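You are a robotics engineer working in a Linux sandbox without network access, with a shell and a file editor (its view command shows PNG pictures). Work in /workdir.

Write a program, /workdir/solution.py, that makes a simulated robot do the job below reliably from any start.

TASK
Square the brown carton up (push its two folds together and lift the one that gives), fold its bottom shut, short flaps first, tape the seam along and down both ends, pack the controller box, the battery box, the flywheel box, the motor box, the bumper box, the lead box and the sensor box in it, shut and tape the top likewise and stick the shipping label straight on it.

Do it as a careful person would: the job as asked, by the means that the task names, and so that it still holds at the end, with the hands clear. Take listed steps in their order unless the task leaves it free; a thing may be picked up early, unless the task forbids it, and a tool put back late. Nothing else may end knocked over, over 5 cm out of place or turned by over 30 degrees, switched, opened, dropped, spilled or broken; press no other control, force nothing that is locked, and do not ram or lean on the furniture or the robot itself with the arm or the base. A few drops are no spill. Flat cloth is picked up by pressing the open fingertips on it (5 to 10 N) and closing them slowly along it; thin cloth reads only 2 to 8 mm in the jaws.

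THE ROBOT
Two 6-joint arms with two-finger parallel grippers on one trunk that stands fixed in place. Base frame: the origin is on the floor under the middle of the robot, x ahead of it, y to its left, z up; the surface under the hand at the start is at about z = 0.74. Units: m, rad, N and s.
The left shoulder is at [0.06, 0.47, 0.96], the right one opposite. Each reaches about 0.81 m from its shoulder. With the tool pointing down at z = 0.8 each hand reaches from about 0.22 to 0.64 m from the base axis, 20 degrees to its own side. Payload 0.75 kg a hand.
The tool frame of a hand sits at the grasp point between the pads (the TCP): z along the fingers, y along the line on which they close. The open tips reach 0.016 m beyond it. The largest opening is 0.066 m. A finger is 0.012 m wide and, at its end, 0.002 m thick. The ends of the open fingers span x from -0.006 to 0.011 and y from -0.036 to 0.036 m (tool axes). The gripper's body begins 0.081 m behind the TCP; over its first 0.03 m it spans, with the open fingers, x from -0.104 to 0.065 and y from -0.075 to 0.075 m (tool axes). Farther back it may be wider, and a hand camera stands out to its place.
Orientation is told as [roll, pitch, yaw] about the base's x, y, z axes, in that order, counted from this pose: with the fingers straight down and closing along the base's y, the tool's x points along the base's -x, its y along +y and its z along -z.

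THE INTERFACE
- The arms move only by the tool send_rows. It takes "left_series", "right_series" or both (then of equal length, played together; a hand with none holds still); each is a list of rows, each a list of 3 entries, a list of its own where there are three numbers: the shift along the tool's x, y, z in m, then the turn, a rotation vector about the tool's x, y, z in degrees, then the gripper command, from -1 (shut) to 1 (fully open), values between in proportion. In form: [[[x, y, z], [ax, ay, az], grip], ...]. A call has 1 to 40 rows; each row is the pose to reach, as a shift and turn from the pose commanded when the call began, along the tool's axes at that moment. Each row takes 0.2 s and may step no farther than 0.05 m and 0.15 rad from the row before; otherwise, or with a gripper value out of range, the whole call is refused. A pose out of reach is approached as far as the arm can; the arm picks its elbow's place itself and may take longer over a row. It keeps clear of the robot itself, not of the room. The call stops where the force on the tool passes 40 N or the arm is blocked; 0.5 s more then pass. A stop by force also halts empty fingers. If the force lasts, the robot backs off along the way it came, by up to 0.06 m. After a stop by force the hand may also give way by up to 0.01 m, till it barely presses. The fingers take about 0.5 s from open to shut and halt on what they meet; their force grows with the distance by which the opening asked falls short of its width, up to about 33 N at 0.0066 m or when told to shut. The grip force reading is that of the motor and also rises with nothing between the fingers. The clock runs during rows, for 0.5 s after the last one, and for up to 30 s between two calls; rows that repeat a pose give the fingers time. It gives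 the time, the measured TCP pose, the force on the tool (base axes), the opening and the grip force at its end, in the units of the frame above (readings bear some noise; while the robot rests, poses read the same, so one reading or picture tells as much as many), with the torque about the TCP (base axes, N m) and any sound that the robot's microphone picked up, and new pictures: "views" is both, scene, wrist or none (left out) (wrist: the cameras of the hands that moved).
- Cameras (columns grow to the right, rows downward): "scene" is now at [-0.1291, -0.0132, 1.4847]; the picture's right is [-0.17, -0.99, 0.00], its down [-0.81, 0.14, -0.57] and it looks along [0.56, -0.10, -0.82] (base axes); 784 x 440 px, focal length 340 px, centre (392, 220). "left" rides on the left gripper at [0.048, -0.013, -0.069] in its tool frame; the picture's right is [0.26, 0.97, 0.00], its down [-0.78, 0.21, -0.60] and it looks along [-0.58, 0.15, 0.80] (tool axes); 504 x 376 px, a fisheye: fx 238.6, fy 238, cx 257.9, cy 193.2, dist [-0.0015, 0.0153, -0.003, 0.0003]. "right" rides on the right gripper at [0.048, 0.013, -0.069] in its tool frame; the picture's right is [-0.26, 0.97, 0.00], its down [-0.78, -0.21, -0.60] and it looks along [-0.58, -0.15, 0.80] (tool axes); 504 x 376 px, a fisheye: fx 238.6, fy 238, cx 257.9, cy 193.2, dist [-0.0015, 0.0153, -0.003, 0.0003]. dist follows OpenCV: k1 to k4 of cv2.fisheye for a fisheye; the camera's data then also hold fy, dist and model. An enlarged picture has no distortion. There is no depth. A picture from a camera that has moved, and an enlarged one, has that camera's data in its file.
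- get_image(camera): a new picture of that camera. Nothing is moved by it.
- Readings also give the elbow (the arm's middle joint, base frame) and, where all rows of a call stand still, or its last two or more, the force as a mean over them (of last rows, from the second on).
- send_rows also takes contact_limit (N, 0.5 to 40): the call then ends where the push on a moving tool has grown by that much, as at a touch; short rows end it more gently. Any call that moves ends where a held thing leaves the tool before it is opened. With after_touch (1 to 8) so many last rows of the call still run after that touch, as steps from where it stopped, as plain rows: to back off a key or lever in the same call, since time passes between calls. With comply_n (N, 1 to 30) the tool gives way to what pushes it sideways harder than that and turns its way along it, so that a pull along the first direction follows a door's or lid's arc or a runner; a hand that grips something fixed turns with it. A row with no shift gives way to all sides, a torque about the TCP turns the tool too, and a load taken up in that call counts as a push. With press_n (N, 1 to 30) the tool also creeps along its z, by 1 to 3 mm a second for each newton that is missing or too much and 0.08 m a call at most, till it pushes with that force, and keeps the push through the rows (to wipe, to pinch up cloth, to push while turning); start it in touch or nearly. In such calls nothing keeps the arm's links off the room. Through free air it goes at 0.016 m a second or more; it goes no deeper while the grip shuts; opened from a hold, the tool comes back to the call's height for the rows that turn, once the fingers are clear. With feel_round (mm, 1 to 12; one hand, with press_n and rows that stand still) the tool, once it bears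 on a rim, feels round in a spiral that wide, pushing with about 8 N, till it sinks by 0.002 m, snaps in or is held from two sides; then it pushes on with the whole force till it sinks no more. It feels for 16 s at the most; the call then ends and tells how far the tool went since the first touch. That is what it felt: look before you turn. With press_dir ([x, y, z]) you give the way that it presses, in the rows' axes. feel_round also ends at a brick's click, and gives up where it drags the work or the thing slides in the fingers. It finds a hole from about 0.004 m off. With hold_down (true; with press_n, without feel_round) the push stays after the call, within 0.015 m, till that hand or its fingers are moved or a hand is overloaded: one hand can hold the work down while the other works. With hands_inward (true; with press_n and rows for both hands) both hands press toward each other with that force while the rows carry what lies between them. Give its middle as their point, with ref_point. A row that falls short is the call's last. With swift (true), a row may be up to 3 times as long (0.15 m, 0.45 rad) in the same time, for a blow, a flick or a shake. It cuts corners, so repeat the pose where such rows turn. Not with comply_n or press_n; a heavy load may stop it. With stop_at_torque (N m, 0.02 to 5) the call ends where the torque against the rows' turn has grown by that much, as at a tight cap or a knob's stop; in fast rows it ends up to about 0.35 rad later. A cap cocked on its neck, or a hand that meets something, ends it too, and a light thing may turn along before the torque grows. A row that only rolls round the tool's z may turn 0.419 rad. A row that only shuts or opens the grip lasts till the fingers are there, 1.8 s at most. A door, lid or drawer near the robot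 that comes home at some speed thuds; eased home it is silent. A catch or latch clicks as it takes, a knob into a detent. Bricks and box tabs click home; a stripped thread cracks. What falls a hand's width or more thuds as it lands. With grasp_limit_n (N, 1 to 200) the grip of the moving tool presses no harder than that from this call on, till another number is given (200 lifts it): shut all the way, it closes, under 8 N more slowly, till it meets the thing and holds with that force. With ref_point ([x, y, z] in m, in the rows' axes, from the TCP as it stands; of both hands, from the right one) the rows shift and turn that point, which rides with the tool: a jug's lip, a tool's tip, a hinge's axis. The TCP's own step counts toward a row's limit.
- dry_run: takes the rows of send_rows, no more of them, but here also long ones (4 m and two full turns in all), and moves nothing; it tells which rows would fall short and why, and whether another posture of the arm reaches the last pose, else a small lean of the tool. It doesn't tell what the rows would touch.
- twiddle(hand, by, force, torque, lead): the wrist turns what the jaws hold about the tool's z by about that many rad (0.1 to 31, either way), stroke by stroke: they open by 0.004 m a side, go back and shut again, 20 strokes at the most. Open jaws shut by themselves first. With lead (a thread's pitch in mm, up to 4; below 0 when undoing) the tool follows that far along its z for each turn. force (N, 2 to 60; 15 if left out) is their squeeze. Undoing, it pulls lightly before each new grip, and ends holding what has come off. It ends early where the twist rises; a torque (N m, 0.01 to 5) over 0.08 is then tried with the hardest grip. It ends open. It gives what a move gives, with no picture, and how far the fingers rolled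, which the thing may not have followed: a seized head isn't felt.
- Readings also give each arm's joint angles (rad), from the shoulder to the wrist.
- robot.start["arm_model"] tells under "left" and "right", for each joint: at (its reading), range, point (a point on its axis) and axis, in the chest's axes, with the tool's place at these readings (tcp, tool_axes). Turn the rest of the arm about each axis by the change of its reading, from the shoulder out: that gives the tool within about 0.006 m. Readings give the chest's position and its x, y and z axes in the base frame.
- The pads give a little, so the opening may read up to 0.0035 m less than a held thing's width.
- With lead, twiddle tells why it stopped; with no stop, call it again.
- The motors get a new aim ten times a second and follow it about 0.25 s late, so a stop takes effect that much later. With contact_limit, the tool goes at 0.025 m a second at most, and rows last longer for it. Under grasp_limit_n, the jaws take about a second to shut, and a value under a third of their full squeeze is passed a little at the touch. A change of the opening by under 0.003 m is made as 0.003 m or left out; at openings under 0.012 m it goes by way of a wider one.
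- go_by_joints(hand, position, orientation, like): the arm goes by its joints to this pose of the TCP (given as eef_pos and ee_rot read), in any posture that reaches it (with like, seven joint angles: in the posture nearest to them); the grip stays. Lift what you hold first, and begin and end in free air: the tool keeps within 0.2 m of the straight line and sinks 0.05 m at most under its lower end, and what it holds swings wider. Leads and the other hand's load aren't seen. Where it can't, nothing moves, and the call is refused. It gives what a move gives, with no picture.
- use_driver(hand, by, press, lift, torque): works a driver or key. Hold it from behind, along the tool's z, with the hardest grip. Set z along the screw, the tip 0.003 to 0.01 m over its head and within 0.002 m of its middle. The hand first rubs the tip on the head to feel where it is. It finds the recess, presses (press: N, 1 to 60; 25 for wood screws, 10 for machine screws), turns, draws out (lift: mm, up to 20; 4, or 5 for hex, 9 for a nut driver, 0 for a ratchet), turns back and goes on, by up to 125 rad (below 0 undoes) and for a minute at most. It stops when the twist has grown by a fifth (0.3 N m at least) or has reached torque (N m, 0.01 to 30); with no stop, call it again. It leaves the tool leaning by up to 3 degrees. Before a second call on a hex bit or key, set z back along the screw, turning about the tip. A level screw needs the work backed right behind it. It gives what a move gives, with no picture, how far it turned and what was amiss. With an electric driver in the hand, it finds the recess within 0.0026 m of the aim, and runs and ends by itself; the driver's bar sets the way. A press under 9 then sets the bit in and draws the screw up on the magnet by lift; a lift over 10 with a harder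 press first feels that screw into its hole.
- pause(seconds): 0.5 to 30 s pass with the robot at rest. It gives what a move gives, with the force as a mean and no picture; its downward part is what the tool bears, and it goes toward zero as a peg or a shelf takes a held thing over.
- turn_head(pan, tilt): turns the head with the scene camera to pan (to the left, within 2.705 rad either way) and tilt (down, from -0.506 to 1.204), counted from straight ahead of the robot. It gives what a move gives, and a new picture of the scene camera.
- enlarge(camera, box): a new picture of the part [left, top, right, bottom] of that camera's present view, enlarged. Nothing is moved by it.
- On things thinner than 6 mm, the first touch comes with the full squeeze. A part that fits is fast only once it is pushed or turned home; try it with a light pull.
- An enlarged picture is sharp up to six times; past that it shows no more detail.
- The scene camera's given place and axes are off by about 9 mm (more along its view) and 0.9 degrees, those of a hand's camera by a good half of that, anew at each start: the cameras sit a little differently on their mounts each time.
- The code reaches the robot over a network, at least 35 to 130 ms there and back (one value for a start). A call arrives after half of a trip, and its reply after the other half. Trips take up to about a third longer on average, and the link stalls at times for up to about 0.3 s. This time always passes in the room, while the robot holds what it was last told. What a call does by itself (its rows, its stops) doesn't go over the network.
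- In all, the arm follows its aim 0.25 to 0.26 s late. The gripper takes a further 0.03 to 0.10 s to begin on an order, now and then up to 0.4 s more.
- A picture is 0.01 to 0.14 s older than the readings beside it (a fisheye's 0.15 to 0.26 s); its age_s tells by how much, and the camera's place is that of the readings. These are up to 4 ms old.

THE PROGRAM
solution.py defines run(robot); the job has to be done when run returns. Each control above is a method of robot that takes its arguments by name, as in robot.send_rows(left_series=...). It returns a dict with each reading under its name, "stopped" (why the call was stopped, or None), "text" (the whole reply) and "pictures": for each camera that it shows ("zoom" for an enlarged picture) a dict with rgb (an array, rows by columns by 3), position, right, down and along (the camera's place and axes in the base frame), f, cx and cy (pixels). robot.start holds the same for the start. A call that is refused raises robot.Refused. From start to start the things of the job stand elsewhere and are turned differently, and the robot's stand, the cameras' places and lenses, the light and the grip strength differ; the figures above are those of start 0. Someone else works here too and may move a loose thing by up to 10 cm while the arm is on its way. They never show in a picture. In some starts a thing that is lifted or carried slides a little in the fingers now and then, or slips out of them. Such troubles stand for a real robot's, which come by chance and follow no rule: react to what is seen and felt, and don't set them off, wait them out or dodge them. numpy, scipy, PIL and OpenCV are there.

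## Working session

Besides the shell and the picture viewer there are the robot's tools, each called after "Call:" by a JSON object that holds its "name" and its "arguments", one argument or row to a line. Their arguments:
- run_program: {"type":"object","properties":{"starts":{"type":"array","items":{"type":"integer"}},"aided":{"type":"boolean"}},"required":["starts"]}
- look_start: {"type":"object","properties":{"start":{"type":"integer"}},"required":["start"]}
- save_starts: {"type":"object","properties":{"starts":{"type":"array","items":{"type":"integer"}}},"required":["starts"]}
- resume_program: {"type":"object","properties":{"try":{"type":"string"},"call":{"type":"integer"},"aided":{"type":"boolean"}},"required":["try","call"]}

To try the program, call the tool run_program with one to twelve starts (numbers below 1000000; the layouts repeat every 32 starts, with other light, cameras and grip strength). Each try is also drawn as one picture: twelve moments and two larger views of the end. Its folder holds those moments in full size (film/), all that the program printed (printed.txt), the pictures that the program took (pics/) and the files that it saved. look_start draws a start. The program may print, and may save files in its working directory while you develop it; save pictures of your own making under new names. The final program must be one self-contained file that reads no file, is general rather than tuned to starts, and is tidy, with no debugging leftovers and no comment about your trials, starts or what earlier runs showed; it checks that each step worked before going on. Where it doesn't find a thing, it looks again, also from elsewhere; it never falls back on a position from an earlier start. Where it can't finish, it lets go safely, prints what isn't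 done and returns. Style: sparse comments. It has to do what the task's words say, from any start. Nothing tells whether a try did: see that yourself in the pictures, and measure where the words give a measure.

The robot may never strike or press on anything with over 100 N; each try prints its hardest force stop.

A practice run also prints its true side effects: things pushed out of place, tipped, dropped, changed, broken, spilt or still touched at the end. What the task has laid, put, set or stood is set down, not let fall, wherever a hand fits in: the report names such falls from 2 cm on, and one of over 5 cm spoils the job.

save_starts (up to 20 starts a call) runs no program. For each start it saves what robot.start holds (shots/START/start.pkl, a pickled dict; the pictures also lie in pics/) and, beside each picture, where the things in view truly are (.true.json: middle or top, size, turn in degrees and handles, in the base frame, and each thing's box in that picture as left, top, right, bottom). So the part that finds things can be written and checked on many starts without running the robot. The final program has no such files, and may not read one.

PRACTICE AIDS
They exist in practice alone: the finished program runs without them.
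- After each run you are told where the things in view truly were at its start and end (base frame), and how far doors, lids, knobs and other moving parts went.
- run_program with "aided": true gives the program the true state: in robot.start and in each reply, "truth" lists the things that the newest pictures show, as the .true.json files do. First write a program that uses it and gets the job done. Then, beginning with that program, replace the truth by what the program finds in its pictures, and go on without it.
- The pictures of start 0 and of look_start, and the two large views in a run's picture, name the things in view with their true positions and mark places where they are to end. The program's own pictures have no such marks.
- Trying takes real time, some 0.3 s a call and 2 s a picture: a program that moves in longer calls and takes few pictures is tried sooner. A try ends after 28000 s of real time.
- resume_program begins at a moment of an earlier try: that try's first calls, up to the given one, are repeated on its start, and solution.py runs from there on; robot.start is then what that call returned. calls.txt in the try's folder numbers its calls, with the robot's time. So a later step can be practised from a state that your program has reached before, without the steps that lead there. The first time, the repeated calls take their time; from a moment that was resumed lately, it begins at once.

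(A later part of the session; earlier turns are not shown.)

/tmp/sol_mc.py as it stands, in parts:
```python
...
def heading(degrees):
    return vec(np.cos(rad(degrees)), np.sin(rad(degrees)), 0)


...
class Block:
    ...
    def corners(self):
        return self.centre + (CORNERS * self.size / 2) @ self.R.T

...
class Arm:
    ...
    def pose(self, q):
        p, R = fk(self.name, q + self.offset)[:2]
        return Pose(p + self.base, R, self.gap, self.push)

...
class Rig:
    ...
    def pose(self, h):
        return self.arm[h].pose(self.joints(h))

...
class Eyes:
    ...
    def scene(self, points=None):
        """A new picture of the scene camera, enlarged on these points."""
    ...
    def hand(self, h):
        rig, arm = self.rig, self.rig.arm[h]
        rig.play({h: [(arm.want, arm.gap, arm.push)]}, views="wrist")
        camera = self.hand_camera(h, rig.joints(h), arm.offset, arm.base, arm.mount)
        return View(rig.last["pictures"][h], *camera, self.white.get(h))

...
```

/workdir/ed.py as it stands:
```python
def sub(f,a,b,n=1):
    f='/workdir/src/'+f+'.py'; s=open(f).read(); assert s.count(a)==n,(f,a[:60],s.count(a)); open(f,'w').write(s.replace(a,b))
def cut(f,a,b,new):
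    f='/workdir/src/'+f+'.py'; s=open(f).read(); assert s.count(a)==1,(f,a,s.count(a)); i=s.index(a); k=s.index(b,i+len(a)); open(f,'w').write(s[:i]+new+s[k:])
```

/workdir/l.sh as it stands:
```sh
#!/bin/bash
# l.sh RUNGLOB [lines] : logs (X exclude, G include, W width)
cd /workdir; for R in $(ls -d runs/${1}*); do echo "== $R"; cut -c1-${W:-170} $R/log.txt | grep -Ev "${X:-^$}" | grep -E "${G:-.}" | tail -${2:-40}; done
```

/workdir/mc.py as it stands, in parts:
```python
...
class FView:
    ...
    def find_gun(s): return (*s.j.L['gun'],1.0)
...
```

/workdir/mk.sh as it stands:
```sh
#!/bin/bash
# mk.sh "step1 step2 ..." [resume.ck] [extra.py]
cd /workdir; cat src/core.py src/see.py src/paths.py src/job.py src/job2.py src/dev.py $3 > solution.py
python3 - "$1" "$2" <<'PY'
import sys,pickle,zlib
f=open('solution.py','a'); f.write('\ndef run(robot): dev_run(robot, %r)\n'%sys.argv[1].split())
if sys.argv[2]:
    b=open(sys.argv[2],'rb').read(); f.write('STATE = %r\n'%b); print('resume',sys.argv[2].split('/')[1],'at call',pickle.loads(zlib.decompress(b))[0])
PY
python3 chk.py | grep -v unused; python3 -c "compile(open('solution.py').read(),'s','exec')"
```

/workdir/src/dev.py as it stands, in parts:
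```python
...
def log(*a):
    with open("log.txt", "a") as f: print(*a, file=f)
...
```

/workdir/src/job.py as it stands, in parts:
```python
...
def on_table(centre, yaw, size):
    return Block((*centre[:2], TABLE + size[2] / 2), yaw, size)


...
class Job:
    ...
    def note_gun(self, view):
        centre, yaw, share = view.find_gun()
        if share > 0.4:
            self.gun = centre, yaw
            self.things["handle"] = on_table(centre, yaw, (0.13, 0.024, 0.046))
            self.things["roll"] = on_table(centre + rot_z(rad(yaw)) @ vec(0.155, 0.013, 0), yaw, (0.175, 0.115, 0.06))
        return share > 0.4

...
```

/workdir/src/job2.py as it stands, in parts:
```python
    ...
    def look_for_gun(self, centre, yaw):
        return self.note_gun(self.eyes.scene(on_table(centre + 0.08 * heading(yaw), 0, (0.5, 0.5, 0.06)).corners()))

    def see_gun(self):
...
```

```bash
cd /workdir && grep -n "look_for_gun\|see_gun()" src/*.py | cut -c1-150; sed -n '/    def way_home/,/    def roll(/p' src/job2.py | grep -v "#D"; sed -n '/    def tape_half/,/    def tape_bottom/p' src/job2.py | grep -v "#D"
```

```text
src/job2.py:367:    def look_for_gun(self, centre, yaw):
src/job2.py:373:        if not (was and self.look_for_gun(*was)):
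src/job2.py:395:        self.see_gun()
src/job2.py:425:            self.see_gun()
src/job2.py:432:            if not self.see_gun():
src/job2.py:540:                if self.look_for_gun(centre, yaw) and norm(self.gun[0] - centre) < 0.022 and abs(self.gun[1] - yaw) < 15:
    def way_home(self, offs):
        """The way to the gun's place; that place is moved to the right by the first of `offs` that leaves room."""
        centre, yaw = self.gun_home
        others = [self.things[name] for name in ("feeder", *self.unpacked) if name in self.things]
        for off, ahead in itertools.product(offs, (0, 0.02, -0.02, -0.04)):
            spot, moved = centre + vec(ahead, -off, 0), bool(off or ahead)
            room = on_table(spot + 0.09 * heading(yaw), yaw, (0.31, 0.13, 0))
            if moved and (spot[1] < self.edges[1] - 1.2 or any(room.gap(other) < 0.005 for other in others)):
                continue
            for way in self.gun_ways(spot, yaw, "feeder", "leaflet"):
                if moved:
                    self.gun_origin, self.gun_home = self.gun_origin or self.gun_home, (spot, yaw)
                return way
        raise Failed("there is no room to lay the tape gun down")

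    def put_gun(self, *offs):
        """Lays the gun back where it was taken from; if it has slipped out or lies askew, takes it up again."""
        rig = self.rig
        for _ in range(5):
            if not self.holds_gun():
                self.recover_gun()
                self.take_gun()
            ((raised,), q), offs = self.way_home((*offs, 0, 0.025, 0.05, 0.08, 0.12)), ()
            start, above, near, grasp, _ = gun_path(*self.gun_home, raised)
            rig.travel("right", q, pace=0.7)
            rig.move(right=near.moved(gap=SHUT), shift=0.012)
            rig.settle("right")
            if self.holds_gun():
                rig.move(right=grasp.moved(0.001 * EZ, SHUT), shift=0.004)
                rig.arm["right"].carry()
                rig.grip(2, right=SHUT)
                rig.grip(3, right=grasp.gap)
                rig.move(right=[above, start], shift=0.012)
                rig.rest("right")
                centre, yaw = self.gun_home
                if self.look_for_gun(centre, yaw) and norm(self.gun[0] - centre) < 0.022 and abs(self.gun[1] - yaw) < 15:
                    self.gun_out = False
                    return
        raise Failed("the tape gun cannot be laid back")

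    def lay_gun_aside(self):
        """Makes room where the gun hems the carton in."""
        if not (self.gun_origin or self.gun_out or self.label_grip):
            self.take_gun()
            self.put_gun(0.11, 0.08)

    def return_gun(self):
        if self.gun_origin and not self.gun_out:
            self.take_gun()
        if self.gun_out:
            self.gun_home, self.gun_origin = self.gun_origin or self.gun_home, None
            self.put_gun()
        if self.gun_origin and norm(self.gun[0] - self.gun_origin[0]) > 0.04:
            raise Failed("the tape gun's place is not free")

    def roll(self, along, up, tilt, inward=0.0, down=0.0):
    def tape_half(self, shut):
        """Shuts the flaps, holds them, and tapes the right end and half the seam; once more if the strip is faulty."""
        rig = self.rig
        if self.gun_out:
            self.put_gun()
        for force, depth in ((6, 0.044), (8, 0.044), (6, 0.03), (9, 0.03), (7, 0.03), (7, 0.03)):
            if not self.holding:
                self.hold_taped() if self.see_seam().sum() > 2 else shut()
                self.holding = True
            if self.can_tape(self.carton.centre, self.carton.axis):
                self.take_gun()
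                try:
                    untouched = self.holding and rig.bear("left", straddling(self.carton), 23) and not self.roll_strip(force)
                except Failed:
                    untouched = False
                    rig.move(right=rig.aim("right").moved(0.03 * EZ + 0.02 * unit(rig.aim("right").p - self.carton.at())), shift=0.01)
                self.put_gun()
                if untouched and self.see_carton():
                    continue
            self.unhand()
            if self.taped(depth):
                return
        raise Failed("the tape does not cover the seam and the end")

    def tape_bottom(self):
```

```bash
cd /workdir && cat > /tmp/e.py <<'E'
from ed import *
sub('job2','''        return self.note_gun(self.eyes.scene(on_table(centre + 0.08 * heading(yaw), 0, (0.5, 0.5, 0.06)).corners()))
''','''        """With the head's camera or, as the carton may hide the gun from it, with the right hand's."""
        around = on_table(centre + 0.08 * heading(yaw), 0, (0.5, 0.5, 0.06)).corners()
        return self.note_gun(self.eyes.scene(around)) or self.note_gun(self.eyes.hand("right"))
''')
E
python3 /tmp/e.py; sed -n '/def note_gun/,/def note_fallen/p' src/job.py; cat > /tmp/x.py <<'E'

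_look = Job.look_for_gun
def both_looks(self, centre, yaw):
    for tag, v in (("scene", self.eyes.scene(on_table(centre + 0.08 * heading(yaw), 0, (0.5, 0.5, 0.06)).corners())), ("hand", self.eyes.hand("right"))):
        c, y, s = v.find_gun(); log("LOOK", tag, self.rig.pose("right").p.round(2), c, round(y), round(s, 2))
    return _look(self, centre, yaw)
Job.look_for_gun = both_looks
E
./mk.sh "calibrate survey clear square stand_up tape_bottom1" "" /tmp/x.py
```

```text
    def note_gun(self, view):
        centre, yaw, share = view.find_gun()
        if share > 0.4:
            self.gun = centre, yaw
            self.things["handle"] = on_table(centre, yaw, (0.13, 0.024, 0.046))
            self.things["roll"] = on_table(centre + rot_z(rad(yaw)) @ vec(0.155, 0.013, 0), yaw, (0.175, 0.115, 0.06))
        return share > 0.4

    def note_fallen_gun(self, view):
undefined self top
```

Call:
{"name": "run_program", "arguments": {
  "starts": [90,93],
  "aided": true
}}

```text
start 90: the program ran to its end; ended at 796 s after 388 calls; force stops 0; side effects: none; picture: runs/146_start90/film.png
truly, at the start (base frame, m): brown carton middle [0.354, 0.021, 0.742], turned -85.0 degrees; controller box middle [0.487, 0.222, 0.752], turned -86.0 degrees; brown carton inside top [0.31, 0.017, 0.828], turned -85.0 degrees; battery box middle [0.536, 0.445, 0.756], turned 109.0 degrees; flywheel box middle [0.588, -0.041, 0.75], turned -57.0 degrees; motor box middle [0.334, 0.335, 0.759], turned 46.0 degrees; bumper box middle [0.353, 0.248, 0.754], turned -108.0 degrees; lead box middle [0.587, 0.11, 0.753], turned 27.0 degrees; sensor box middle [0.611, 0.297, 0.751], turned -77.0 degrees; shipping label middle [0.73, -0.216, 0.815], turned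 -94.0 degrees; brown carton back wall middle [0.368, -0.149, 0.752], turned to 178.0 degrees (shut 90.0, open 0.0); brown carton left wall middle [0.351, 0.056, 0.749], turned to 2.0 degrees (shut 90.0, open 0.0); brown carton back bottom flap middle [0.274, -0.156, 0.752], turned to 0.0 degrees (shut 90.0, open 0.0); brown carton front bottom flap middle [0.261, 0.013, 0.742], turned to 0.0 degrees (shut 90.0, open 0.0); brown carton left bottom flap middle [0.262, 0.048, 0.749], turned to 0.0 degrees (shut 90.0, open 0.0); brown carton back top flap middle [0.461, -0.141, 0.752], turned to 0.0 degrees (shut 90.0, open 0.0)
truly, at the end (base frame, m): brown carton middle [0.333, -0.18, 0.876], turned -54.0 degrees; controller box middle [0.426, 0.524, 0.752], turned 1.0 degrees; brown carton inside top [0.403, -0.129, 0.921], turned -54.0 degrees; battery box middle [0.536, 0.445, 0.756], turned 109.0 degrees; flywheel box middle [0.394, 0.419, 0.75], turned -90.0 degrees; motor box middle [0.334, 0.335, 0.759], turned 46.0 degrees; bumper box middle [0.323, 0.523, 0.754], turned -180.0 degrees; lead box middle [0.445, 0.328, 0.753], turned 179.0 degrees; sensor box middle [0.611, 0.297, 0.751], turned -77.0 degrees; shipping label middle [0.73, -0.216, 0.815], turned -94.0 degrees; brown carton right wall middle [0.473, -0.225, 0.876], turned to 92.1 degrees (shut 90.0, open 0.0); brown carton right bottom flap middle [0.447, -0.191, 0.92], turned to 93.8 degrees (shut 90.0, open 0.0); red tape gun middle [0.491, -0.337, 0.769], turned 19.0 degrees; brown carton front bottom flap middle [0.368, -0.155, 0.927], turned to 90.4 degrees (shut 90.0, open 0.0)
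truly, parts that move: brown carton back wall turns from 90 (shut) to 0 (open) degrees: 178 at the start, 45 to 178 on the way, 87.9 at the end; brown carton left wall turns from 90 (shut) to 0 (open) degrees: 2 at the start, 2 to 135 on the way, 92.1 at the end; brown carton back bottom flap turns from 90 (shut) to 0 (open) degrees: 0 at the start, 0 to 90.3 on the way, 90.3 at the end; brown carton front bottom flap turns from 90 (shut) to 0 (open) degrees: 0 at the start, -0.1 to 90.4 on the way, 90.4 at the end; brown carton left bottom flap turns from 90 (shut) to 0 (open) degrees: 0 at the start, -1.1 to 149.8 on the way, 90.9 at the end; brown carton back top flap turns from 90 (shut) to 0 (open) degrees: 0 at the start, 0 to 0 on the way, 0 at the end; brown carton front top flap turns from 90 (shut) to 0 (open) degrees: 0 at the start, 0 to 1 on the way, 1 at the end; brown carton left top flap turns from 90 (shut) to 0 (open) degrees: 0 at the start, 0 to 0 on the way, 0 at the end

start 93: the program ran to its end; ended at 646 s after 300 calls; force stops 0; side effects: none; picture: runs/146_start93/film.png
truly, at the start (base frame, m): brown carton middle [0.39, 0.072, 0.742], turned -91.0 degrees; controller box middle [0.445, 0.28, 0.752], turned 17.0 degrees; brown carton inside top [0.346, 0.072, 0.828], turned -91.0 degrees; battery box middle [0.325, 0.366, 0.756], turned 116.0 degrees; flywheel box middle [0.602, 0.137, 0.75], turned 10.0 degrees; motor box middle [0.284, 0.25, 0.759], turned -170.0 degrees; bumper box middle [0.635, 0.327, 0.754], turned 57.0 degrees; lead box middle [0.578, -0.069, 0.753], turned -67.0 degrees; sensor box middle [0.449, 0.404, 0.751], turned 156.0 degrees; shipping label middle [0.708, -0.23, 0.815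], turned -106.0 degrees; brown carton back bottom flap middle [0.293, -0.097, 0.752], turned to 0.0 degrees (shut 90.0, open 0.0); brown carton left wall middle [0.391, 0.107, 0.749], turned to 2.0 degrees (shut 90.0, open 0.0); brown carton back wall middle [0.387, -0.098, 0.752], turned to 178.0 degrees (shut 90.0, open 0.0); brown carton front bottom flap middle [0.296, 0.073, 0.742], turned to 0.0 degrees (shut 90.0, open 0.0); brown carton left bottom flap middle [0.301, 0.108, 0.749], turned to 0.0 degrees (shut 90.0, open 0.0); brown carton left top flap middle [0.481, 0.105, 0.749], turned to 0.0 degrees (shut 90.0, open 0.0)
truly, at the end (base frame, m): brown carton middle [0.331, -0.197, 0.876], turned -57.0 degrees; controller box middle [0.445, 0.28, 0.752], turned 17.0 degrees; brown carton inside top [0.404, -0.151, 0.921], turned -57.0 degrees; battery box middle [0.325, 0.366, 0.756], turned 116.0 degrees; flywheel box middle [0.602, 0.137, 0.75], turned 10.0 degrees; motor box middle [0.284, 0.25, 0.759], turned -170.0 degrees; bumper box middle [0.635, 0.327, 0.754], turned 57.0 degrees; lead box middle [0.328, 0.521, 0.753], turned 180.0 degrees; sensor box middle [0.449, 0.404, 0.751], turned 156.0 degrees; shipping label middle [0.708, -0.23, 0.815], turned -106.0 degrees; red tape gun middle [0.467, -0.387, 0.769], turned 19.0 degrees; brown carton right wall middle [0.468, -0.25, 0.876], turned to 92.1 degrees (shut 90.0, open 0.0); brown carton right bottom flap middle [0.443, -0.215, 0.92], turned to 93.8 degrees (shut 90.0, open 0.0); brown carton front bottom flap middle [0.367, -0.174, 0.927], turned to 90.4 degrees (shut 90.0, open 0.0); brown carton right top flap middle [0.468, -0.251, 0.787], turned to 0.0 degrees (shut 90.0, open 0.0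)
truly, parts that move: brown carton back bottom flap turns from 90 (shut) to 0 (open) degrees: 0 at the start, -0.6 to 90.3 on the way, 90.3 at the end; brown carton left wall turns from 90 (shut) to 0 (open) degrees: 2 at the start, 2 to 135 on the way, 92.1 at the end; brown carton back wall turns from 90 (shut) to 0 (open) degrees: 178 at the start, 45 to 178 on the way, 87.9 at the end; brown carton front bottom flap turns from 90 (shut) to 0 (open) degrees: 0 at the start, -0.5 to 90.4 on the way, 90.4 at the end; brown carton left bottom flap turns from 90 (shut) to 0 (open) degrees: 0 at the start, -0.9 to 150.2 on the way, 91.1 at the end; brown carton left top flap turns from 90 (shut) to 0 (open) degrees: 0 at the start, 0 to 0 on the way, 0 at the end; brown carton back top flap turns from 90 (shut) to 0 (open) degrees: 0 at the start, 0 to 0 on the way, 0 at the end; brown carton front top flap turns from 90 (shut) to 0 (open) degrees: 0 at the start, 0 to 0.9 on the way, 0.9 at the end
```

```bash
cd /workdir && G='LOOK|FAIL|STOP|^gun|CK' W=120 ./l.sh '146_*' 40
```

```text
== runs/146_start90
CK calibrate #62 t=162
CK survey #67 t=162
CK clear #205 t=409
CK square #249 t=510
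CK stand_up #264 t=553
LOOK scene [ 0.34 -0.55  1.07] [ 0.416 -0.382  0.74 ] 20 0.69
LOOK hand [ 0.34 -0.55  1.07] [ 0.418 -0.384  0.74 ] 19 0.51
LOOK scene [ 0.34 -0.55  1.08] [ 0.416 -0.382  0.74 ] 20 0.48
LOOK hand [ 0.34 -0.55  1.08] [ 0.417 -0.38   0.74 ] 18 0.57
LOOK scene [ 0.45 -0.37  0.88] [ 0.416 -0.38   0.74 ] 19 0.47
LOOK hand [ 0.45 -0.37  0.88] [ 0.555 -0.274  0.74 ] -62 0.19
gun #338 t=691 r tip[ 0.46  -0.367  0.753] e[ 3. -1.  1.] r[ 0. -0. -0.] F[-2. -2.  4.] w21.6
LOOK scene [ 0.34 -0.55  1.08] [ 0.413 -0.376  0.74 ] 20 0.46
LOOK hand [ 0.34 -0.55  1.08] [ 0.418 -0.38   0.74 ] 21 0.6
CK tape_bottom1 #386 t=796
== runs/146_start93
CK calibrate #60 t=156
CK survey #65 t=156
CK clear #119 t=250
CK square #162 t=352
CK stand_up #180 t=399
LOOK scene [ 0.34 -0.55  1.07] [ 0.391 -0.43   0.74 ] 20 0.7
LOOK hand [ 0.34 -0.55  1.07] [ 0.393 -0.433  0.74 ] 20 0.61
LOOK scene [ 0.34 -0.55  1.08] [ 0.39 -0.43  0.74] 20 0.58
LOOK hand [ 0.34 -0.55  1.08] [ 0.394 -0.433  0.74 ] 20 0.62
LOOK scene [ 0.42 -0.42  0.88] [ 0.39 -0.43  0.74] 20 0.57
LOOK hand [ 0.42 -0.42  0.88] [ 0.551 -0.375  0.74 ] -68 0.13
gun #253 t=541 r tip[ 0.434 -0.416  0.753] e[ 3. -1.  1.] r[-0. -0. -0.] F[-3. -0.  2.] w21.7
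LOOK scene [ 0.34 -0.55  1.08] [ 0.391 -0.427  0.74 ] 22 0.58
LOOK hand [ 0.34 -0.55  1.08] [ 0.394 -0.43   0.74 ] 22 0.64
CK tape_bottom1 #299 t=646
```

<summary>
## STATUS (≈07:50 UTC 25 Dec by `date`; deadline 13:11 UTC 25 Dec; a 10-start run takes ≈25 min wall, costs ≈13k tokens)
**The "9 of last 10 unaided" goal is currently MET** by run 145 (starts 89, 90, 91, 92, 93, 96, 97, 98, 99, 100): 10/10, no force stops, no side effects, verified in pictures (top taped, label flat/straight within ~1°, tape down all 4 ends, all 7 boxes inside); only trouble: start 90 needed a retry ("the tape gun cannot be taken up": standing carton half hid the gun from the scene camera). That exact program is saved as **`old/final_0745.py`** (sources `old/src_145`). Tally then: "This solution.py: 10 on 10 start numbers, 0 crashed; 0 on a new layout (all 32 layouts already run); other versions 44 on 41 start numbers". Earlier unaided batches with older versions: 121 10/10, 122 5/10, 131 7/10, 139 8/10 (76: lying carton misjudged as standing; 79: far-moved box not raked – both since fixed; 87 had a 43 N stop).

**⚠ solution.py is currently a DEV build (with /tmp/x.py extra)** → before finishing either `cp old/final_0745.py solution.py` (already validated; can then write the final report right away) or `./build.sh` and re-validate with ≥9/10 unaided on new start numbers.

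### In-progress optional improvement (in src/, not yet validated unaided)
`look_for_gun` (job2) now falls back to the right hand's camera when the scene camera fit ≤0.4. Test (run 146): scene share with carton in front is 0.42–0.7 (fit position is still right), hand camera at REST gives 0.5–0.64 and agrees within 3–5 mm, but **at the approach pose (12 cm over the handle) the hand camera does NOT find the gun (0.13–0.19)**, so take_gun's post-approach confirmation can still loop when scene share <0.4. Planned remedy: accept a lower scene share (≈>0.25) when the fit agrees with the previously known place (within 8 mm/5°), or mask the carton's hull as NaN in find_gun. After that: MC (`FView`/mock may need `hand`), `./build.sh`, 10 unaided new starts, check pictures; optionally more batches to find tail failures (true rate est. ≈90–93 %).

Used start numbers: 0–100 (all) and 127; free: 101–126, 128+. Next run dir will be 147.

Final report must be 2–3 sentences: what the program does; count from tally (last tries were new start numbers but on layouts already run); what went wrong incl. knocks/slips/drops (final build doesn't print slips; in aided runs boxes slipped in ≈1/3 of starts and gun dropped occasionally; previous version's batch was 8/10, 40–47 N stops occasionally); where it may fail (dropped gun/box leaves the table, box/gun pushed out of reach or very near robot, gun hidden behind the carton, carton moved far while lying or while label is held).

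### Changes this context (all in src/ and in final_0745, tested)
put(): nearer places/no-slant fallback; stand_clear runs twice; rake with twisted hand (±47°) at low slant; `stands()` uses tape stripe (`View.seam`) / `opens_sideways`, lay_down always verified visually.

```bash
cd /workdir && cp old/final_0745.py solution.py && wc -l solution.py src/* && diff -r old/src_145 src | head -120
```

```text
  2664 solution.py
   126 src/base0.py
   541 src/core.py
   131 src/dev.py
   418 src/job.py
   998 src/job2.py
   260 src/paths.py
   507 src/see.py
  5645 total
diff -r old/src_145/job2.py src/job2.py
368c368,370
<         return self.note_gun(self.eyes.scene(on_table(centre + 0.08 * heading(yaw), 0, (0.5, 0.5, 0.06)).corners()))
---
>         """With the head's camera or, as the carton may hide the gun from it, with the right hand's."""
>         around = on_table(centre + 0.08 * heading(yaw), 0, (0.5, 0.5, 0.06)).corners()
>         return self.note_gun(self.eyes.scene(around)) or self.note_gun(self.eyes.hand("right"))
```

```bash
cd /workdir && grep -n "def look_for_gun" -A75 src/job2.py
```

```text
367:    def look_for_gun(self, centre, yaw):
368-        """With the head's camera or, as the carton may hide the gun from it, with the right hand's."""
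369-        around = on_table(centre + 0.08 * heading(yaw), 0, (0.5, 0.5, 0.06)).corners()
370-        return self.note_gun(self.eyes.scene(around)) or self.note_gun(self.eyes.hand("right"))
371-
372-    def see_gun(self):
373-        """Looks at the lying tape gun; True if it is where it was."""
374-        was = self.gun
375-        if not (was and self.look_for_gun(*was)):
376-            self.search_table(self.note_gun, "tape gun")
377-            return False
378-        cmp_gun(self.rig, *self.gun, 1)  #D
379-        return norm(self.gun[0] - was[0]) < 0.008 and abs(self.gun[1] - was[1]) < 5
380-
381-    def rate_stroke(self, carton, slant):
382-        path = [rolling(carton, *place) for part in tape_stroke(carton, slant) for place in part]
383-        return self.rig.rate("right", path, ("carton", "handle", "roll", "table", "left"), [1])
384-
385-    def can_tape(self, centre, axis, score=1.5):
386-        rig, arm, carton = self.rig, self.rig.arm["right"], Carton(centre, axis, self.carton.rim, CLOSED)
387-        self.things["carton"] = carton.block()
388-        arm.carry(*GUN_LOAD)
389-        can = self.rate_stroke(carton, 28)[0] > score and rig.rate("left", [straddling(carton)], ("carton", "right"))[0] > score
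390-        arm.carry()
391-        can = can and bool(self.gun_ways(*self.gun))
392-        self.place(self.carton)
393-        return can
394-
395-    def taping_station(self):
396-        """The place nearest to the usual one where the carton can be taped, with the gun and the feeder where they are."""
397-        self.see_gun()
398-        (at, axis), offs = self.station("tape"), cuboid(range(-2, 5), range(-2, 7), range(-2, 3))
399-        places = [(at + 0.013 * off * (1, 1, 0), axis + 3 * off[2]) for off in sorted(offs, key=norm)]
400-        for play in (1, 0.5, 0):
401-            for centre, turned in places:
402-                if (min(tool.distance(centre) for tool in self.tools()) > 0.17 and self.can_tape(centre, turned, 1.75)
403-                        and all(self.can_tape(centre + play * 0.01 * way, turned + play * 3 * turn)
404-                                for way, turn in ((EX, 1), (-EX, -1), (EY, 1), (-EY, -1)))):
405-                    log("station", centre, turned, play)  #D
406-                    return centre, turned
407-        raise Cramped("there is no room for taping the carton")
408-
409-    def bring_to_tape(self):
410-        """Moves the carton till the arms can tape it."""
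411-        for within in (0.012, 0.008, 0.006):
412-            if not self.can_tape(self.carton.centre, self.carton.axis, 1.65):
413-                (self.drag if self.carton.angles[1] < 30 else self.shove)(*self.taping_station(), within)
414-
415-    def holds_gun(self):
416-        return 0.017 < self.rig.width("right") < 0.032
417-
418-    def gun_ways(self, centre, yaw, *ignore):
419-        """Ways down to the gun's place, if possible with the wrist bent as it is for taping."""
420-        ways = (self.rig.ranked("right", lambda raised: gun_path(centre, yaw, raised), [(0,), (10,), (20,), (30,)],
421-                                lambda raised: 0.002 * raised, ("handle", "roll", "table", "left", *ignore), [wrist]) for wrist in (1, 0))
422-        return next(filter(None, ways), [])
423-
424-    def take_gun(self):
425-        rig = self.rig
426-        for _ in range(6):
427-            self.see_gun()
428-            ways = self.gun_ways(*self.gun)
429-            if not ways:
430-                break
431-            (raised,), q = ways[0]
432-            rig.enter({"right": q}, 0.056)
433-            centre, yaw = self.gun
434-            if not self.see_gun():
435-                continue
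436-            start, above, _, grasp, lifted = gun_path(centre, yaw, raised)
437-            rig.move(right=above)
438-            rig.settle("right")
439-            if rig.move(right=grasp, shift=0.008):
440-                rig.grip(3, right=SHUT)
441-            rep(rig, "gun", "right")  #D
442-            if self.holds_gun():
```

```bash
cd /workdir && sed -n 335,367p src/job2.py && sed -n 436,520p src/job2.py && grep -n "def find_gun" -B2 -A48 src/see.py
```

```text
    def hold_shut(self, plans):
        """The left hand takes over both long flaps, and the right one leaves."""
        rig = self.rig
        rep(rig, "long"); tr(rig, "flap")  #D
        rig.pause(6)
        rig.move(left=[long_flap("left", self.carton, 90, *plans["left"], off=0.005), straddling(self.carton, 0.01)], shift=0.008)
        rig.bear("left", straddling(self.carton), 12)
        heights = [rig.pose(h).tip[2] - self.carton.at()[2] for h in HANDS]
        rig.move(right=[long_flap("right", self.carton, 90, *plans["right"], off=k) for k in (0.012, 0.09)])
        self.place(Carton(self.carton.centre, self.carton.axis, self.carton.rim, CLOSED))
        rig.rest("right")
        rep(rig, "hold", "left")  #D
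        log("heights", np.round(heights, 3))  #D
        was = self.carton
        self.see_carton()
        stayed = norm(self.carton.centre - was.centre) < 0.04 and abs(self.carton.axis - was.axis) < 14
        return stayed and max(*heights, rig.pose("left").tip[2] - was.at()[2]) < 0.019 or self.let_go()

    def close_bottom(self):
        for most in (154, 160, 165):
            if self.see_flaps() < 30:
                self.drag(*self.station("stand"), 0.015 if self.cramped else 0.05)
                if not self.crease_short_flaps(most):
                    continue
                self.drag(*self.taping_station())
            self.bring_to_tape()
            if self.fold_long_flaps():
                return
        raise Failed("the bottom flaps will not shut")

    # -------------------------------------------------------------- tape

    def look_for_gun(self, centre, yaw):
            start, above, _, grasp, lifted = gun_path(centre, yaw, raised)
            rig.move(right=above)
            rig.settle("right")
            if rig.move(right=grasp, shift=0.008):
                rig.grip(3, right=SHUT)
            rep(rig, "gun", "right")  #D
            if self.holds_gun():
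                if not (self.gun_out or self.gun_home and norm(centre - self.gun_home[0]) < 0.025):
                    self.gun_home = centre, yaw
                self.gun_out, self.gun_width = True, rig.width("right")
                rig.arm["right"].carry(*GUN_LOAD)
                rig.move(right=lifted.moved(gap=SHUT), shift=0.012)
                if self.holds_gun():
                    del self.things["handle"], self.things["roll"]
                    return
                self.recover_gun()
            else:
                rig.move(right=[grasp, start])
        raise Failed("the tape gun cannot be taken up")

    def recover_gun(self):
        """Finds the gun where it has fallen, and gets it on its proper side and within reach."""
        rig = self.rig
        rig.arm["right"].carry()
        rig.grip(2, right=OPEN)
        for _ in range(5):
            rig.rest("right")
            if not self.note_fallen_gun(self.eyes.scene(cuboid((0.25, 0.72), (-0.7, -0.1), (TABLE, TABLE + 0.22)))):
                self.search_table(self.note_fallen_gun, "tape gun")
            log("fallen gun", self.gun[0][:2].round(3), round(self.gun[1]), self.gun_rest, [(t["centre"], t["yaw"], t.get("tilt")) for k, t in rig.robot.truth.items() if "gun" in k])  #D
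            if self.gun_rest == GUN_RESTS[0] and abs(self.gun[1]) < 50 and self.gun_ways(*self.gun):
                return
            self.right_gun()
        raise Failed("the tape gun cannot be brought back")

    def right_gun(self):
        """Lifts the gun by its tail, so that it swings down in the loose jaws, and lays it at home the proper way round."""
        rig, roll, arm = self.rig, self.gun_rest[0], self.rig.arm["right"]
        lays = {twist: rig.ranked("right", lambda *how: laying_gun(*self.gun_home, roll, *how),
                                  itertools.product(((34, 34), (44, 24), (32, 4), (24, -4)), [twist + 180 * (roll == 180)], (0, -15, 15, -30, 30)),
                                  lambda leans, _, turn: 0.01 * abs(turn), ("handle", "roll", "table", "leaflet")) for twist in (0, 180)}
        ignore, cost = ("handle", "table", "leaflet"), lambda lean, twist, aside, *lift: 0.003 * abs(lean - 15) + 0.01 * abs(aside)
        grasps = rig.ranked("right", lambda *how: dangling(*self.gun, self.gun_rest, *how),
                            itertools.product(range(-40, 61, 10), [twist for twist in lays if lays[twist]], (0, -15, 15, -28, 28)), cost, ignore)
        how, q = rig.choose("right", lambda *how: dangling(*self.gun, self.gun_rest, *how),
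                            [(*how, lift) for how, _ in grasps[:10] for lift in itertools.product((0, 0.12, 0.24), (0, 0.1, 0.2))], cost, ignore)
        (_, above, grasp, lifted), (laid, start) = dangling(*self.gun, self.gun_rest, *how), lays[how[1]][0]
        *way, down, away = laying_gun(*self.gun_home, roll, *laid)
        log("right_gun", how, laid)  #D
        rig.enter({"right": q}, grasp.gap)
        rig.move(right=above)
        rig.settle("right")
        if rig.move(right=grasp, shift=0.005, contact_limit=16):
            rig.move(right=[grasp.moved(gap=SHUT)] * 8, grasp_limit_n=11)
        rep(rig, "tail", "right")  #D
        try:
            if 0.017 < rig.width("right") < 0.045:
                arm.carry([(0, 0, z, 0.05) for z in np.arange(0.04, 0.26, 0.04)], 3.5)
                rig.move(right=lifted.moved(gap=SHUT), shift=0.01)
                snap(self, lifted.p - 0.2 * EZ, 0.3, None)  #D
                rig.travel("right", start, pace=0.4)
                rig.pause(2)
                snap(self, way[0].p - 0.2 * EZ, 0.3, None)  #D
                rig.move(right=[pose.moved(gap=SHUT) for pose in (*way, down)], shift=0.008, turn=0.05)
                snap(self, down.p, 0.3, None)  #D
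                above = away
        finally:
            arm.carry()
            rig.move(right=[rig.aim("right").moved(gap=OPEN)] * 4, grasp_limit_n=200)
        rig.move(right=above.moved(gap=OPEN), shift=0.008)

    def way_home(self, offs):
        """The way to the gun's place; that place is moved to the right by the first of `offs` that leaves room."""
        centre, yaw = self.gun_home
        others = [self.things[name] for name in ("feeder", *self.unpacked) if name in self.things]
        for off, ahead in itertools.product(offs, (0, 0.02, -0.02, -0.04)):
            spot, moved = centre + vec(ahead, -off, 0), bool(off or ahead)
            room = on_table(spot + 0.09 * heading(yaw), yaw, (0.31, 0.13, 0))
            if moved and (spot[1] < self.edges[1] - 1.2 or any(room.gap(other) < 0.005 for other in others)):
                continue
            for way in self.gun_ways(spot, yaw, "feeder", "leaflet"):
                if moved:
                    self.gun_origin, self.gun_home = self.gun_origin or self.gun_home, (spot, yaw)
                return way
        raise Failed("there is no room to lay the tape gun down")
320-        return best
321-
322:    def find_gun(self):
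323-        field = self.likeness(RED)
324-        fits = [self.fit(field, GUN, *self.search(field, GUN, vec(*spot[:2], TABLE), range(-60, 61, 5), 0.03, 0.006))
325-                for spot in self.blobs(field, 0.005, TABLE + 0.03)[:5]]
326-        return max(fits, key=lambda f: f[2], default=(None, 0.0, 0.0))
327-
328-    def find_fallen_gun(self):
329-        """The gun in any of the ways in which it can rest: (centre, yaw, share, rest)."""
330-        red, fits = np.clip(1.25 * self.likeness(RED), 0, 1), []
331-        field = np.maximum(red, self.likeness(TAPE))
332-        for rest in GUN_RESTS:
333-            shape = fallen_gun(*rest)
334-            for spot, yaws in itertools.product(self.blobs(red, 0.005, TABLE + rest[2])[:3], np.arange(0, 360, 10).reshape(6, 6)):
335-                centre, yaw = self.search(field + red, shape, vec(*spot[:2], TABLE), yaws, 0.06, 0.012)
336-                centre, yaw, share = self.fit(field, shape, *self.search(field, shape, centre, yaw + np.arange(-9, 10, 3), 0.015, 0.005))
337-                for piece, colour in zip(placed(shape, centre, yaw), (red, field)):
338-                    inside = piece.mean(0) + np.multiply.outer((0.2, 0.5, 0.8), piece - piece.mean(0)).reshape(-1, 3)
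339-                    share *= min(1, 0.1 + (np.nan_to_num(self.read(colour, inside), nan=1) > 0.5).mean())
340-                fits.append((centre, yaw, share, rest))
341-        log("   fallen", sorted({(float(round(f[2], 2)), f[3][:2]) for f in fits})[-3:])  #D
342-        return max(fits, key=lambda f: f[2], default=(None, 0.0, 0.0, None))
343-
344-    def find_label(self, near=None):
345-        """The label on its feeder: looked for where it was and at the dark feeder, and placed by its own edges."""
346-        dark, pale = self.likeness(None), np.clip((self.light - 0.4) / 0.4, 0, 1)
347-        guesses = [self.search(dark, FEEDER, vec(*spot[:2], TABLE), range(-130, -45, 6), 0.048, 0.008)
348-                   for spot in self.blobs(dark, 0.016, TABLE + 0.04)[:5]] + ([near] if near else [])
349-        guesses = [self.search(pale, LABEL, centre, yaw + np.arange(-12, 13, 3), 0.018, 0.003) for centre, yaw in guesses]
350-        fits = [self.fit(pale, LABEL, *guess, reaches=(0.004, 0.003)) for guess in guesses]
351-        return max(fits, key=lambda f: f[2], default=(None, 0.0, 0.0))
352-
353-    def find_label_over(self, spot, axis, profile):
354-        """The label, of this shape from the side, on or over the carton."""
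355-        pale = np.clip(1.4 - norm(cv2.GaussianBlur(self.hue, (0, 0), 1)) / 0.16, 0, 1)
356-        shape = [prism(profile, 0.038)]
357-        guess = self.search(pale, shape, spot, axis + np.arange(-28, 29, 4), 0.032, 0.004)
358-        return self.fit(pale, shape, *guess, reaches=(0.005, 0.003))
359-
360-    def stripe(self, points, along, across):
361-        """How clearly a band as wide as the tape stands out from the card at points of its middle line."""
362-        def colour(off):
363-            patch = cuboid(np.linspace(-0.005, 0.005, 7), off + np.linspace(-0.004, 0.004, 7), (0,))[:, :2] @ np.array([along, across])
364-            logs = np.log([self.read(self.rgb[..., k], points[:, None] + patch).mean(1) for k in range(3)]).T
365-            return logs - 0.5 * logs.mean(1, keepdims=True)
366-
367-        steps = [[norm(colour(off + k * 0.015) - colour(off + k * 0.034)) for k in (-1, 1)] for off in np.linspace(-0.012, 0.012, 5)]
368-        return np.nan_to_num(np.fmin.reduce(steps, 1)).max(0)
369-
370-    def seam(self, carton):
```

```bash
cd /workdir && sed -n 1,175p src/see.py
```

```text
# ------------------------------------------------------------------ shapes

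BOXES = {  # size, and hue as (red - green, green - blue) of the colour scaled to a top of 1
    "controller": ((0.078, 0.052, 0.024), (-0.18, -0.43)),
    "battery": ((0.088, 0.042, 0.032), (0.18, 0.60)),
    "flywheel": ((0.056, 0.056, 0.020), None),
    "motor": ((0.050, 0.050, 0.038), (0.65, 0.03)),
    "bumper": ((0.064, 0.044, 0.028), (0.47, 0.32)),
    "lead": ((0.070, 0.040, 0.026), (-0.47, 0.33)),
    "sensor": ((0.052, 0.038, 0.022), (0.24, -0.42)),
}
ARM_ERRORS = np.repeat((0.015, 0.05, 0.005, 0.004, 0.008), 3)  # arm joints, wrist joints, base, camera place and turn
CARD, RED, TAPE = (0.19, 0.215), (0.62, 0.04), (0.29, 0.31)


def cuboid(x, y, z):
    return np.array(list(itertools.product(x, y, z)), float)


def prism(profile, near, far=None):
    """A profile in x and z, drawn out along y."""
    return np.array([(x, y, z) for x, z in profile for y in (-near, far or near)])


def disc(x, y, radius, z):
    return np.array([(x + radius * np.cos(a), y + radius * np.sin(a), k) for a in np.arange(24) * np.pi / 12 for k in z])


def placed(shape, centre, yaw):
    return [centre + piece @ rot_z(rad(yaw)).T for piece in shape]


FLAT = [prism([(-0.205, 0), (-0.205, 0.008), (-0.035, 0.014), (0.205, 0.014), (0.205, 0.006), (0.035, 0)], 0.0485),
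        prism([(-0.201, 0.004), (-0.201, 0.008), (-0.039, 0.014), (-0.039, 0.01)], 0.1327),
        prism([(-0.031, 0.01), (-0.031, 0.014), (0.201, 0.014), (0.201, 0.01)], 0.1365),
        prism([(-0.201, 0), (-0.201, 0.004), (0.031, 0.004), (0.031, 0)], 0.1365),
        prism([(0.039, 0), (0.039, 0.004), (0.201, 0.01), (0.201, 0.006)], 0.1327)]
GUN = [cuboid((-0.063, 0.065), (-0.011, 0.011), (0.014, 0.044)), disc(0.125, 0.023, 0.037, (0.055,))]
GUN_RESTS = (0, 0, 0.029), (90, 8, 0.02), (180, 4, 0.022), (270, 20, 0.032), (270, -48, 0.168)
FEEDER = [cuboid((-0.06, 0.06), (-0.034, 0.075), (0, 0.072))]
LABEL = [cuboid((-0.038, 0.038), (-0.057, 0.057), (0.075,))]
ON_FLAPS, UPRIGHT = 0.187, 0.105  # height of the upper hinges over the table
LEFT, NEAR, RIGHT, FAR = SIDES = (0, 90, 180, 270)  # the carton's walls, as turns from its axis
CLOSED = (90, 90, 90, 90)


def section(notch, shear=90):
    """The outline of the four walls, or of the narrower flaps, with the end walls at that angle."""
    up, out = heading(shear)[:2], heading(shear - 90)[:2]
    return [p for i in (-1, 1) for k in (-1, 1) for p in (vec(i * (0.12 - notch), k * 0.004) + k * 0.085 * up,
                                                          vec(i * 0.12, 0) + k * (0.085 - notch) * up + i * 0.004 * out)]


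def fallen_gun(roll, pitch, height):
    """The gun's handle, roll and tape: rolled about the handle, with the nose raised, and with the handle's middle so high."""
    R, z = rot_y(-rad(pitch)) @ expm(rad(roll) * EX), (0.005, 0.054)
    pieces = GUN[0], disc(0.126, 0.023, 0.054, z), np.vstack([disc(0.176, 0.03, 0.002, z), disc(0.231, -0.04, 0.012, z)])
    if roll == 180:  # its side plate hides the rest
        pieces = np.minimum(pieces[0], (0.015, 1, 1)), pieces[1][pieces[1][:, 1] > 0.036], disc(0.231, -0.04, 0.012, z)
    return [(piece - 0.029 * EZ) @ R.T + height * EZ for piece in pieces]


def tube(shear, far):
    """The lying carton, its end walls raised by that angle; `far` is how far it reaches beyond its walls' middle."""
    middle = vec(0, 0.004) + 0.085 * heading(shear)[:2]
    return [prism(section(0, shear) + middle, 0.0485), prism(section(0.004, shear) + middle, 0.135, far)]


class Carton:
    """The standing carton: its middle on the table, its long axis, its rim's height and its upper flaps' angles."""

    def __init__(self, centre, axis, rim, angles=(0, 0, 0, 0)):
        self.centre, self.axis, self.rim, self.angles = vec(*centre[:2], TABLE), axis, rim, angles

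    def out(self, side):
        return heading(self.axis + side)

    def at(self, along=0.0, near=0.0, up=0.0):
        return self.centre + along * self.out(LEFT) + near * self.out(NEAR) + (self.rim + up) * EZ

    def toward(self, centre, axis, share=1.0):
        return Carton(self.centre + share * (centre - self.centre), self.axis + share * (axis - self.axis), self.rim, self.angles)

    def on_flap(self, side, angle, reach=0.062, off=0.0):
        """A point over the outer face of a flap that is folded in by that angle."""
        out, c, s = self.out(side), np.cos(rad(angle)), np.sin(rad(angle))
        hinge = self.at() + (0.087 * out if side % 180 else 0.122 * out - 0.004 * EZ)
        return hinge + reach * (c * EZ - s * out) + (0.002 + off) * (c * out + s * EZ)

    def shape(self, angles):
        """Convex pieces of its silhouette; with its bottom taped it keeps a slight skew."""
        own, skew = Carton((0, 0), 0, self.rim - TABLE), np.eye(3)
        skew[1, 0] = 0.035 * (self.rim == UPRIGHT)
        parts = ((0.004, (0, self.rim)), (0, (self.rim - 0.099, self.rim - 0.002)))
        walls = [[(*p, z) for p in section(notch) for z in heights] for notch, heights in parts]
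        flaps = [[own.on_flap(side, angle, reach, off) + k * (0.116 if side % 180 else 0.081) * own.out(side + 90)
                  for reach, off, k in cuboid((0, 0.082), (-0.004, 0), (-1, 1))] for side, angle in zip(SIDES, angles)]
        return [piece @ skew for piece in walls + flaps]

    def block(self):
        height = self.rim + max(0.004, 0.086 * np.cos(rad(min(self.angles))))
        return Block(self.centre + height / 2 * EZ, self.axis, (0.248, 0.178, height))


# ------------------------------------------------------------------ pictures

class View:
    """A picture, where its camera truly was, and its colours relative to the table's."""

    def __init__(self, picture, position=None, axes=None, white=None, brink=None):
        self.picture, self.brink = picture, brink
        self.position = picture["position"] if position is None else position
        self.axes = camera_axes(picture) if axes is None else axes
        self.rgb = cv2.GaussianBlur(picture["rgb"].astype(np.float32), (0, 0), 0.8) + 4
        self.white = self.table_colour() if white is None else white
        tint = self.rgb / self.white
        top = tint.max(-1)
        self.hue = -np.diff(tint, axis=-1) / top[..., None]
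        pale = top[(norm(self.hue) < 0.06) & (top > 0.45)]
        self.light = top / (np.percentile(pale, 70) if pale.size > 0.05 * top.size else 1)

    def project(self, points):
        pic, d = self.picture, (points - self.position) @ self.axes
        if pic.get("model") == "fisheye":
            r = norm(d[..., :2]) + 1e-12
            t = np.arctan2(r, d[..., 2])
            scale = t * np.polyval([*pic["dist"][::-1], 1], t * t) / r
        else:
            scale = 1 / np.maximum(d[..., 2], 1e-3)
        return d[..., :2] * scale[..., None] * (pic["f"], pic.get("fy", pic["f"])) + (pic["cx"], pic["cy"])

    def point(self, pixel, z):
        """Where the ray of a pixel comes to the height z."""
        pic = self.picture
        d = (pixel - vec(pic["cx"], pic["cy"])) / pic["f"] + 1e-9
        ray = self.axes @ vec(*d, norm(d) / np.tan(norm(d)) if pic.get("model") == "fisheye" else 1)
        return self.position + ray * (z - self.position[2]) / ray[2]

    def scale(self, point):
        return self.picture["f"] / norm(point - self.position)

    @staticmethod
    def sample(image, pixels, outside=np.nan):
        return map_coordinates(image, [pixels[..., 1] - 0.5, pixels[..., 0] - 0.5], order=1, cval=outside)

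    def read(self, image, points):
        return self.sample(image, self.project(points))

    def table_colour(self):
        points = cuboid(np.linspace(0.3, 0.68, 30), np.linspace(-0.6, 0.4, 60), (TABLE,))
        colours = np.stack([self.read(self.rgb[..., k], points) for k in range(3)], -1)
        colours = colours[np.isfinite(colours[:, 0])]
        return np.median(colours[colours.min(1) > np.percentile(colours.min(1), 75)], 0)

    def likeness(self, hue):
        """How much each pixel has of a hue, from 0 to 1; None stands for black."""
        if hue is None:
            return np.clip((0.68 - self.light) / 0.3, 0, 1) * np.clip((0.2 - norm(self.hue)) / 0.06, 0, 1)
        hue = np.array(hue, np.float32)
        share = self.hue @ hue / (hue @ hue)
        off = norm(self.hue - share[..., None] * hue) / (0.035 + 0.075 * norm(hue))
        fits = np.clip(2 - off, 0, 1) * np.clip((1.7 - share) / 0.25, 0, 1) * np.clip((self.light - 0.14) / 0.06, 0, 1)
        return np.clip(share, 0, 1) * fits

    def box_field(self, name):
        """The likeness to a box's colour. Card passes for a pale orange and shadow for a pale black; both are left out."""
        field = self.likeness(BOXES[name][1])
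        if name == "flywheel" and self.picture.get("model") == "fisheye":
            return field * np.clip((0.56 - self.light) / 0.2, 0, 1)
        return cv2.dilate(np.clip((field - 0.62) / 0.22, 0, 1), np.ones((3, 3), np.uint8)) if name == "bumper" else field

    def card(self):
        """The likeness to card; NaN where something dark stands before it, and on the table's brown edge."""
```

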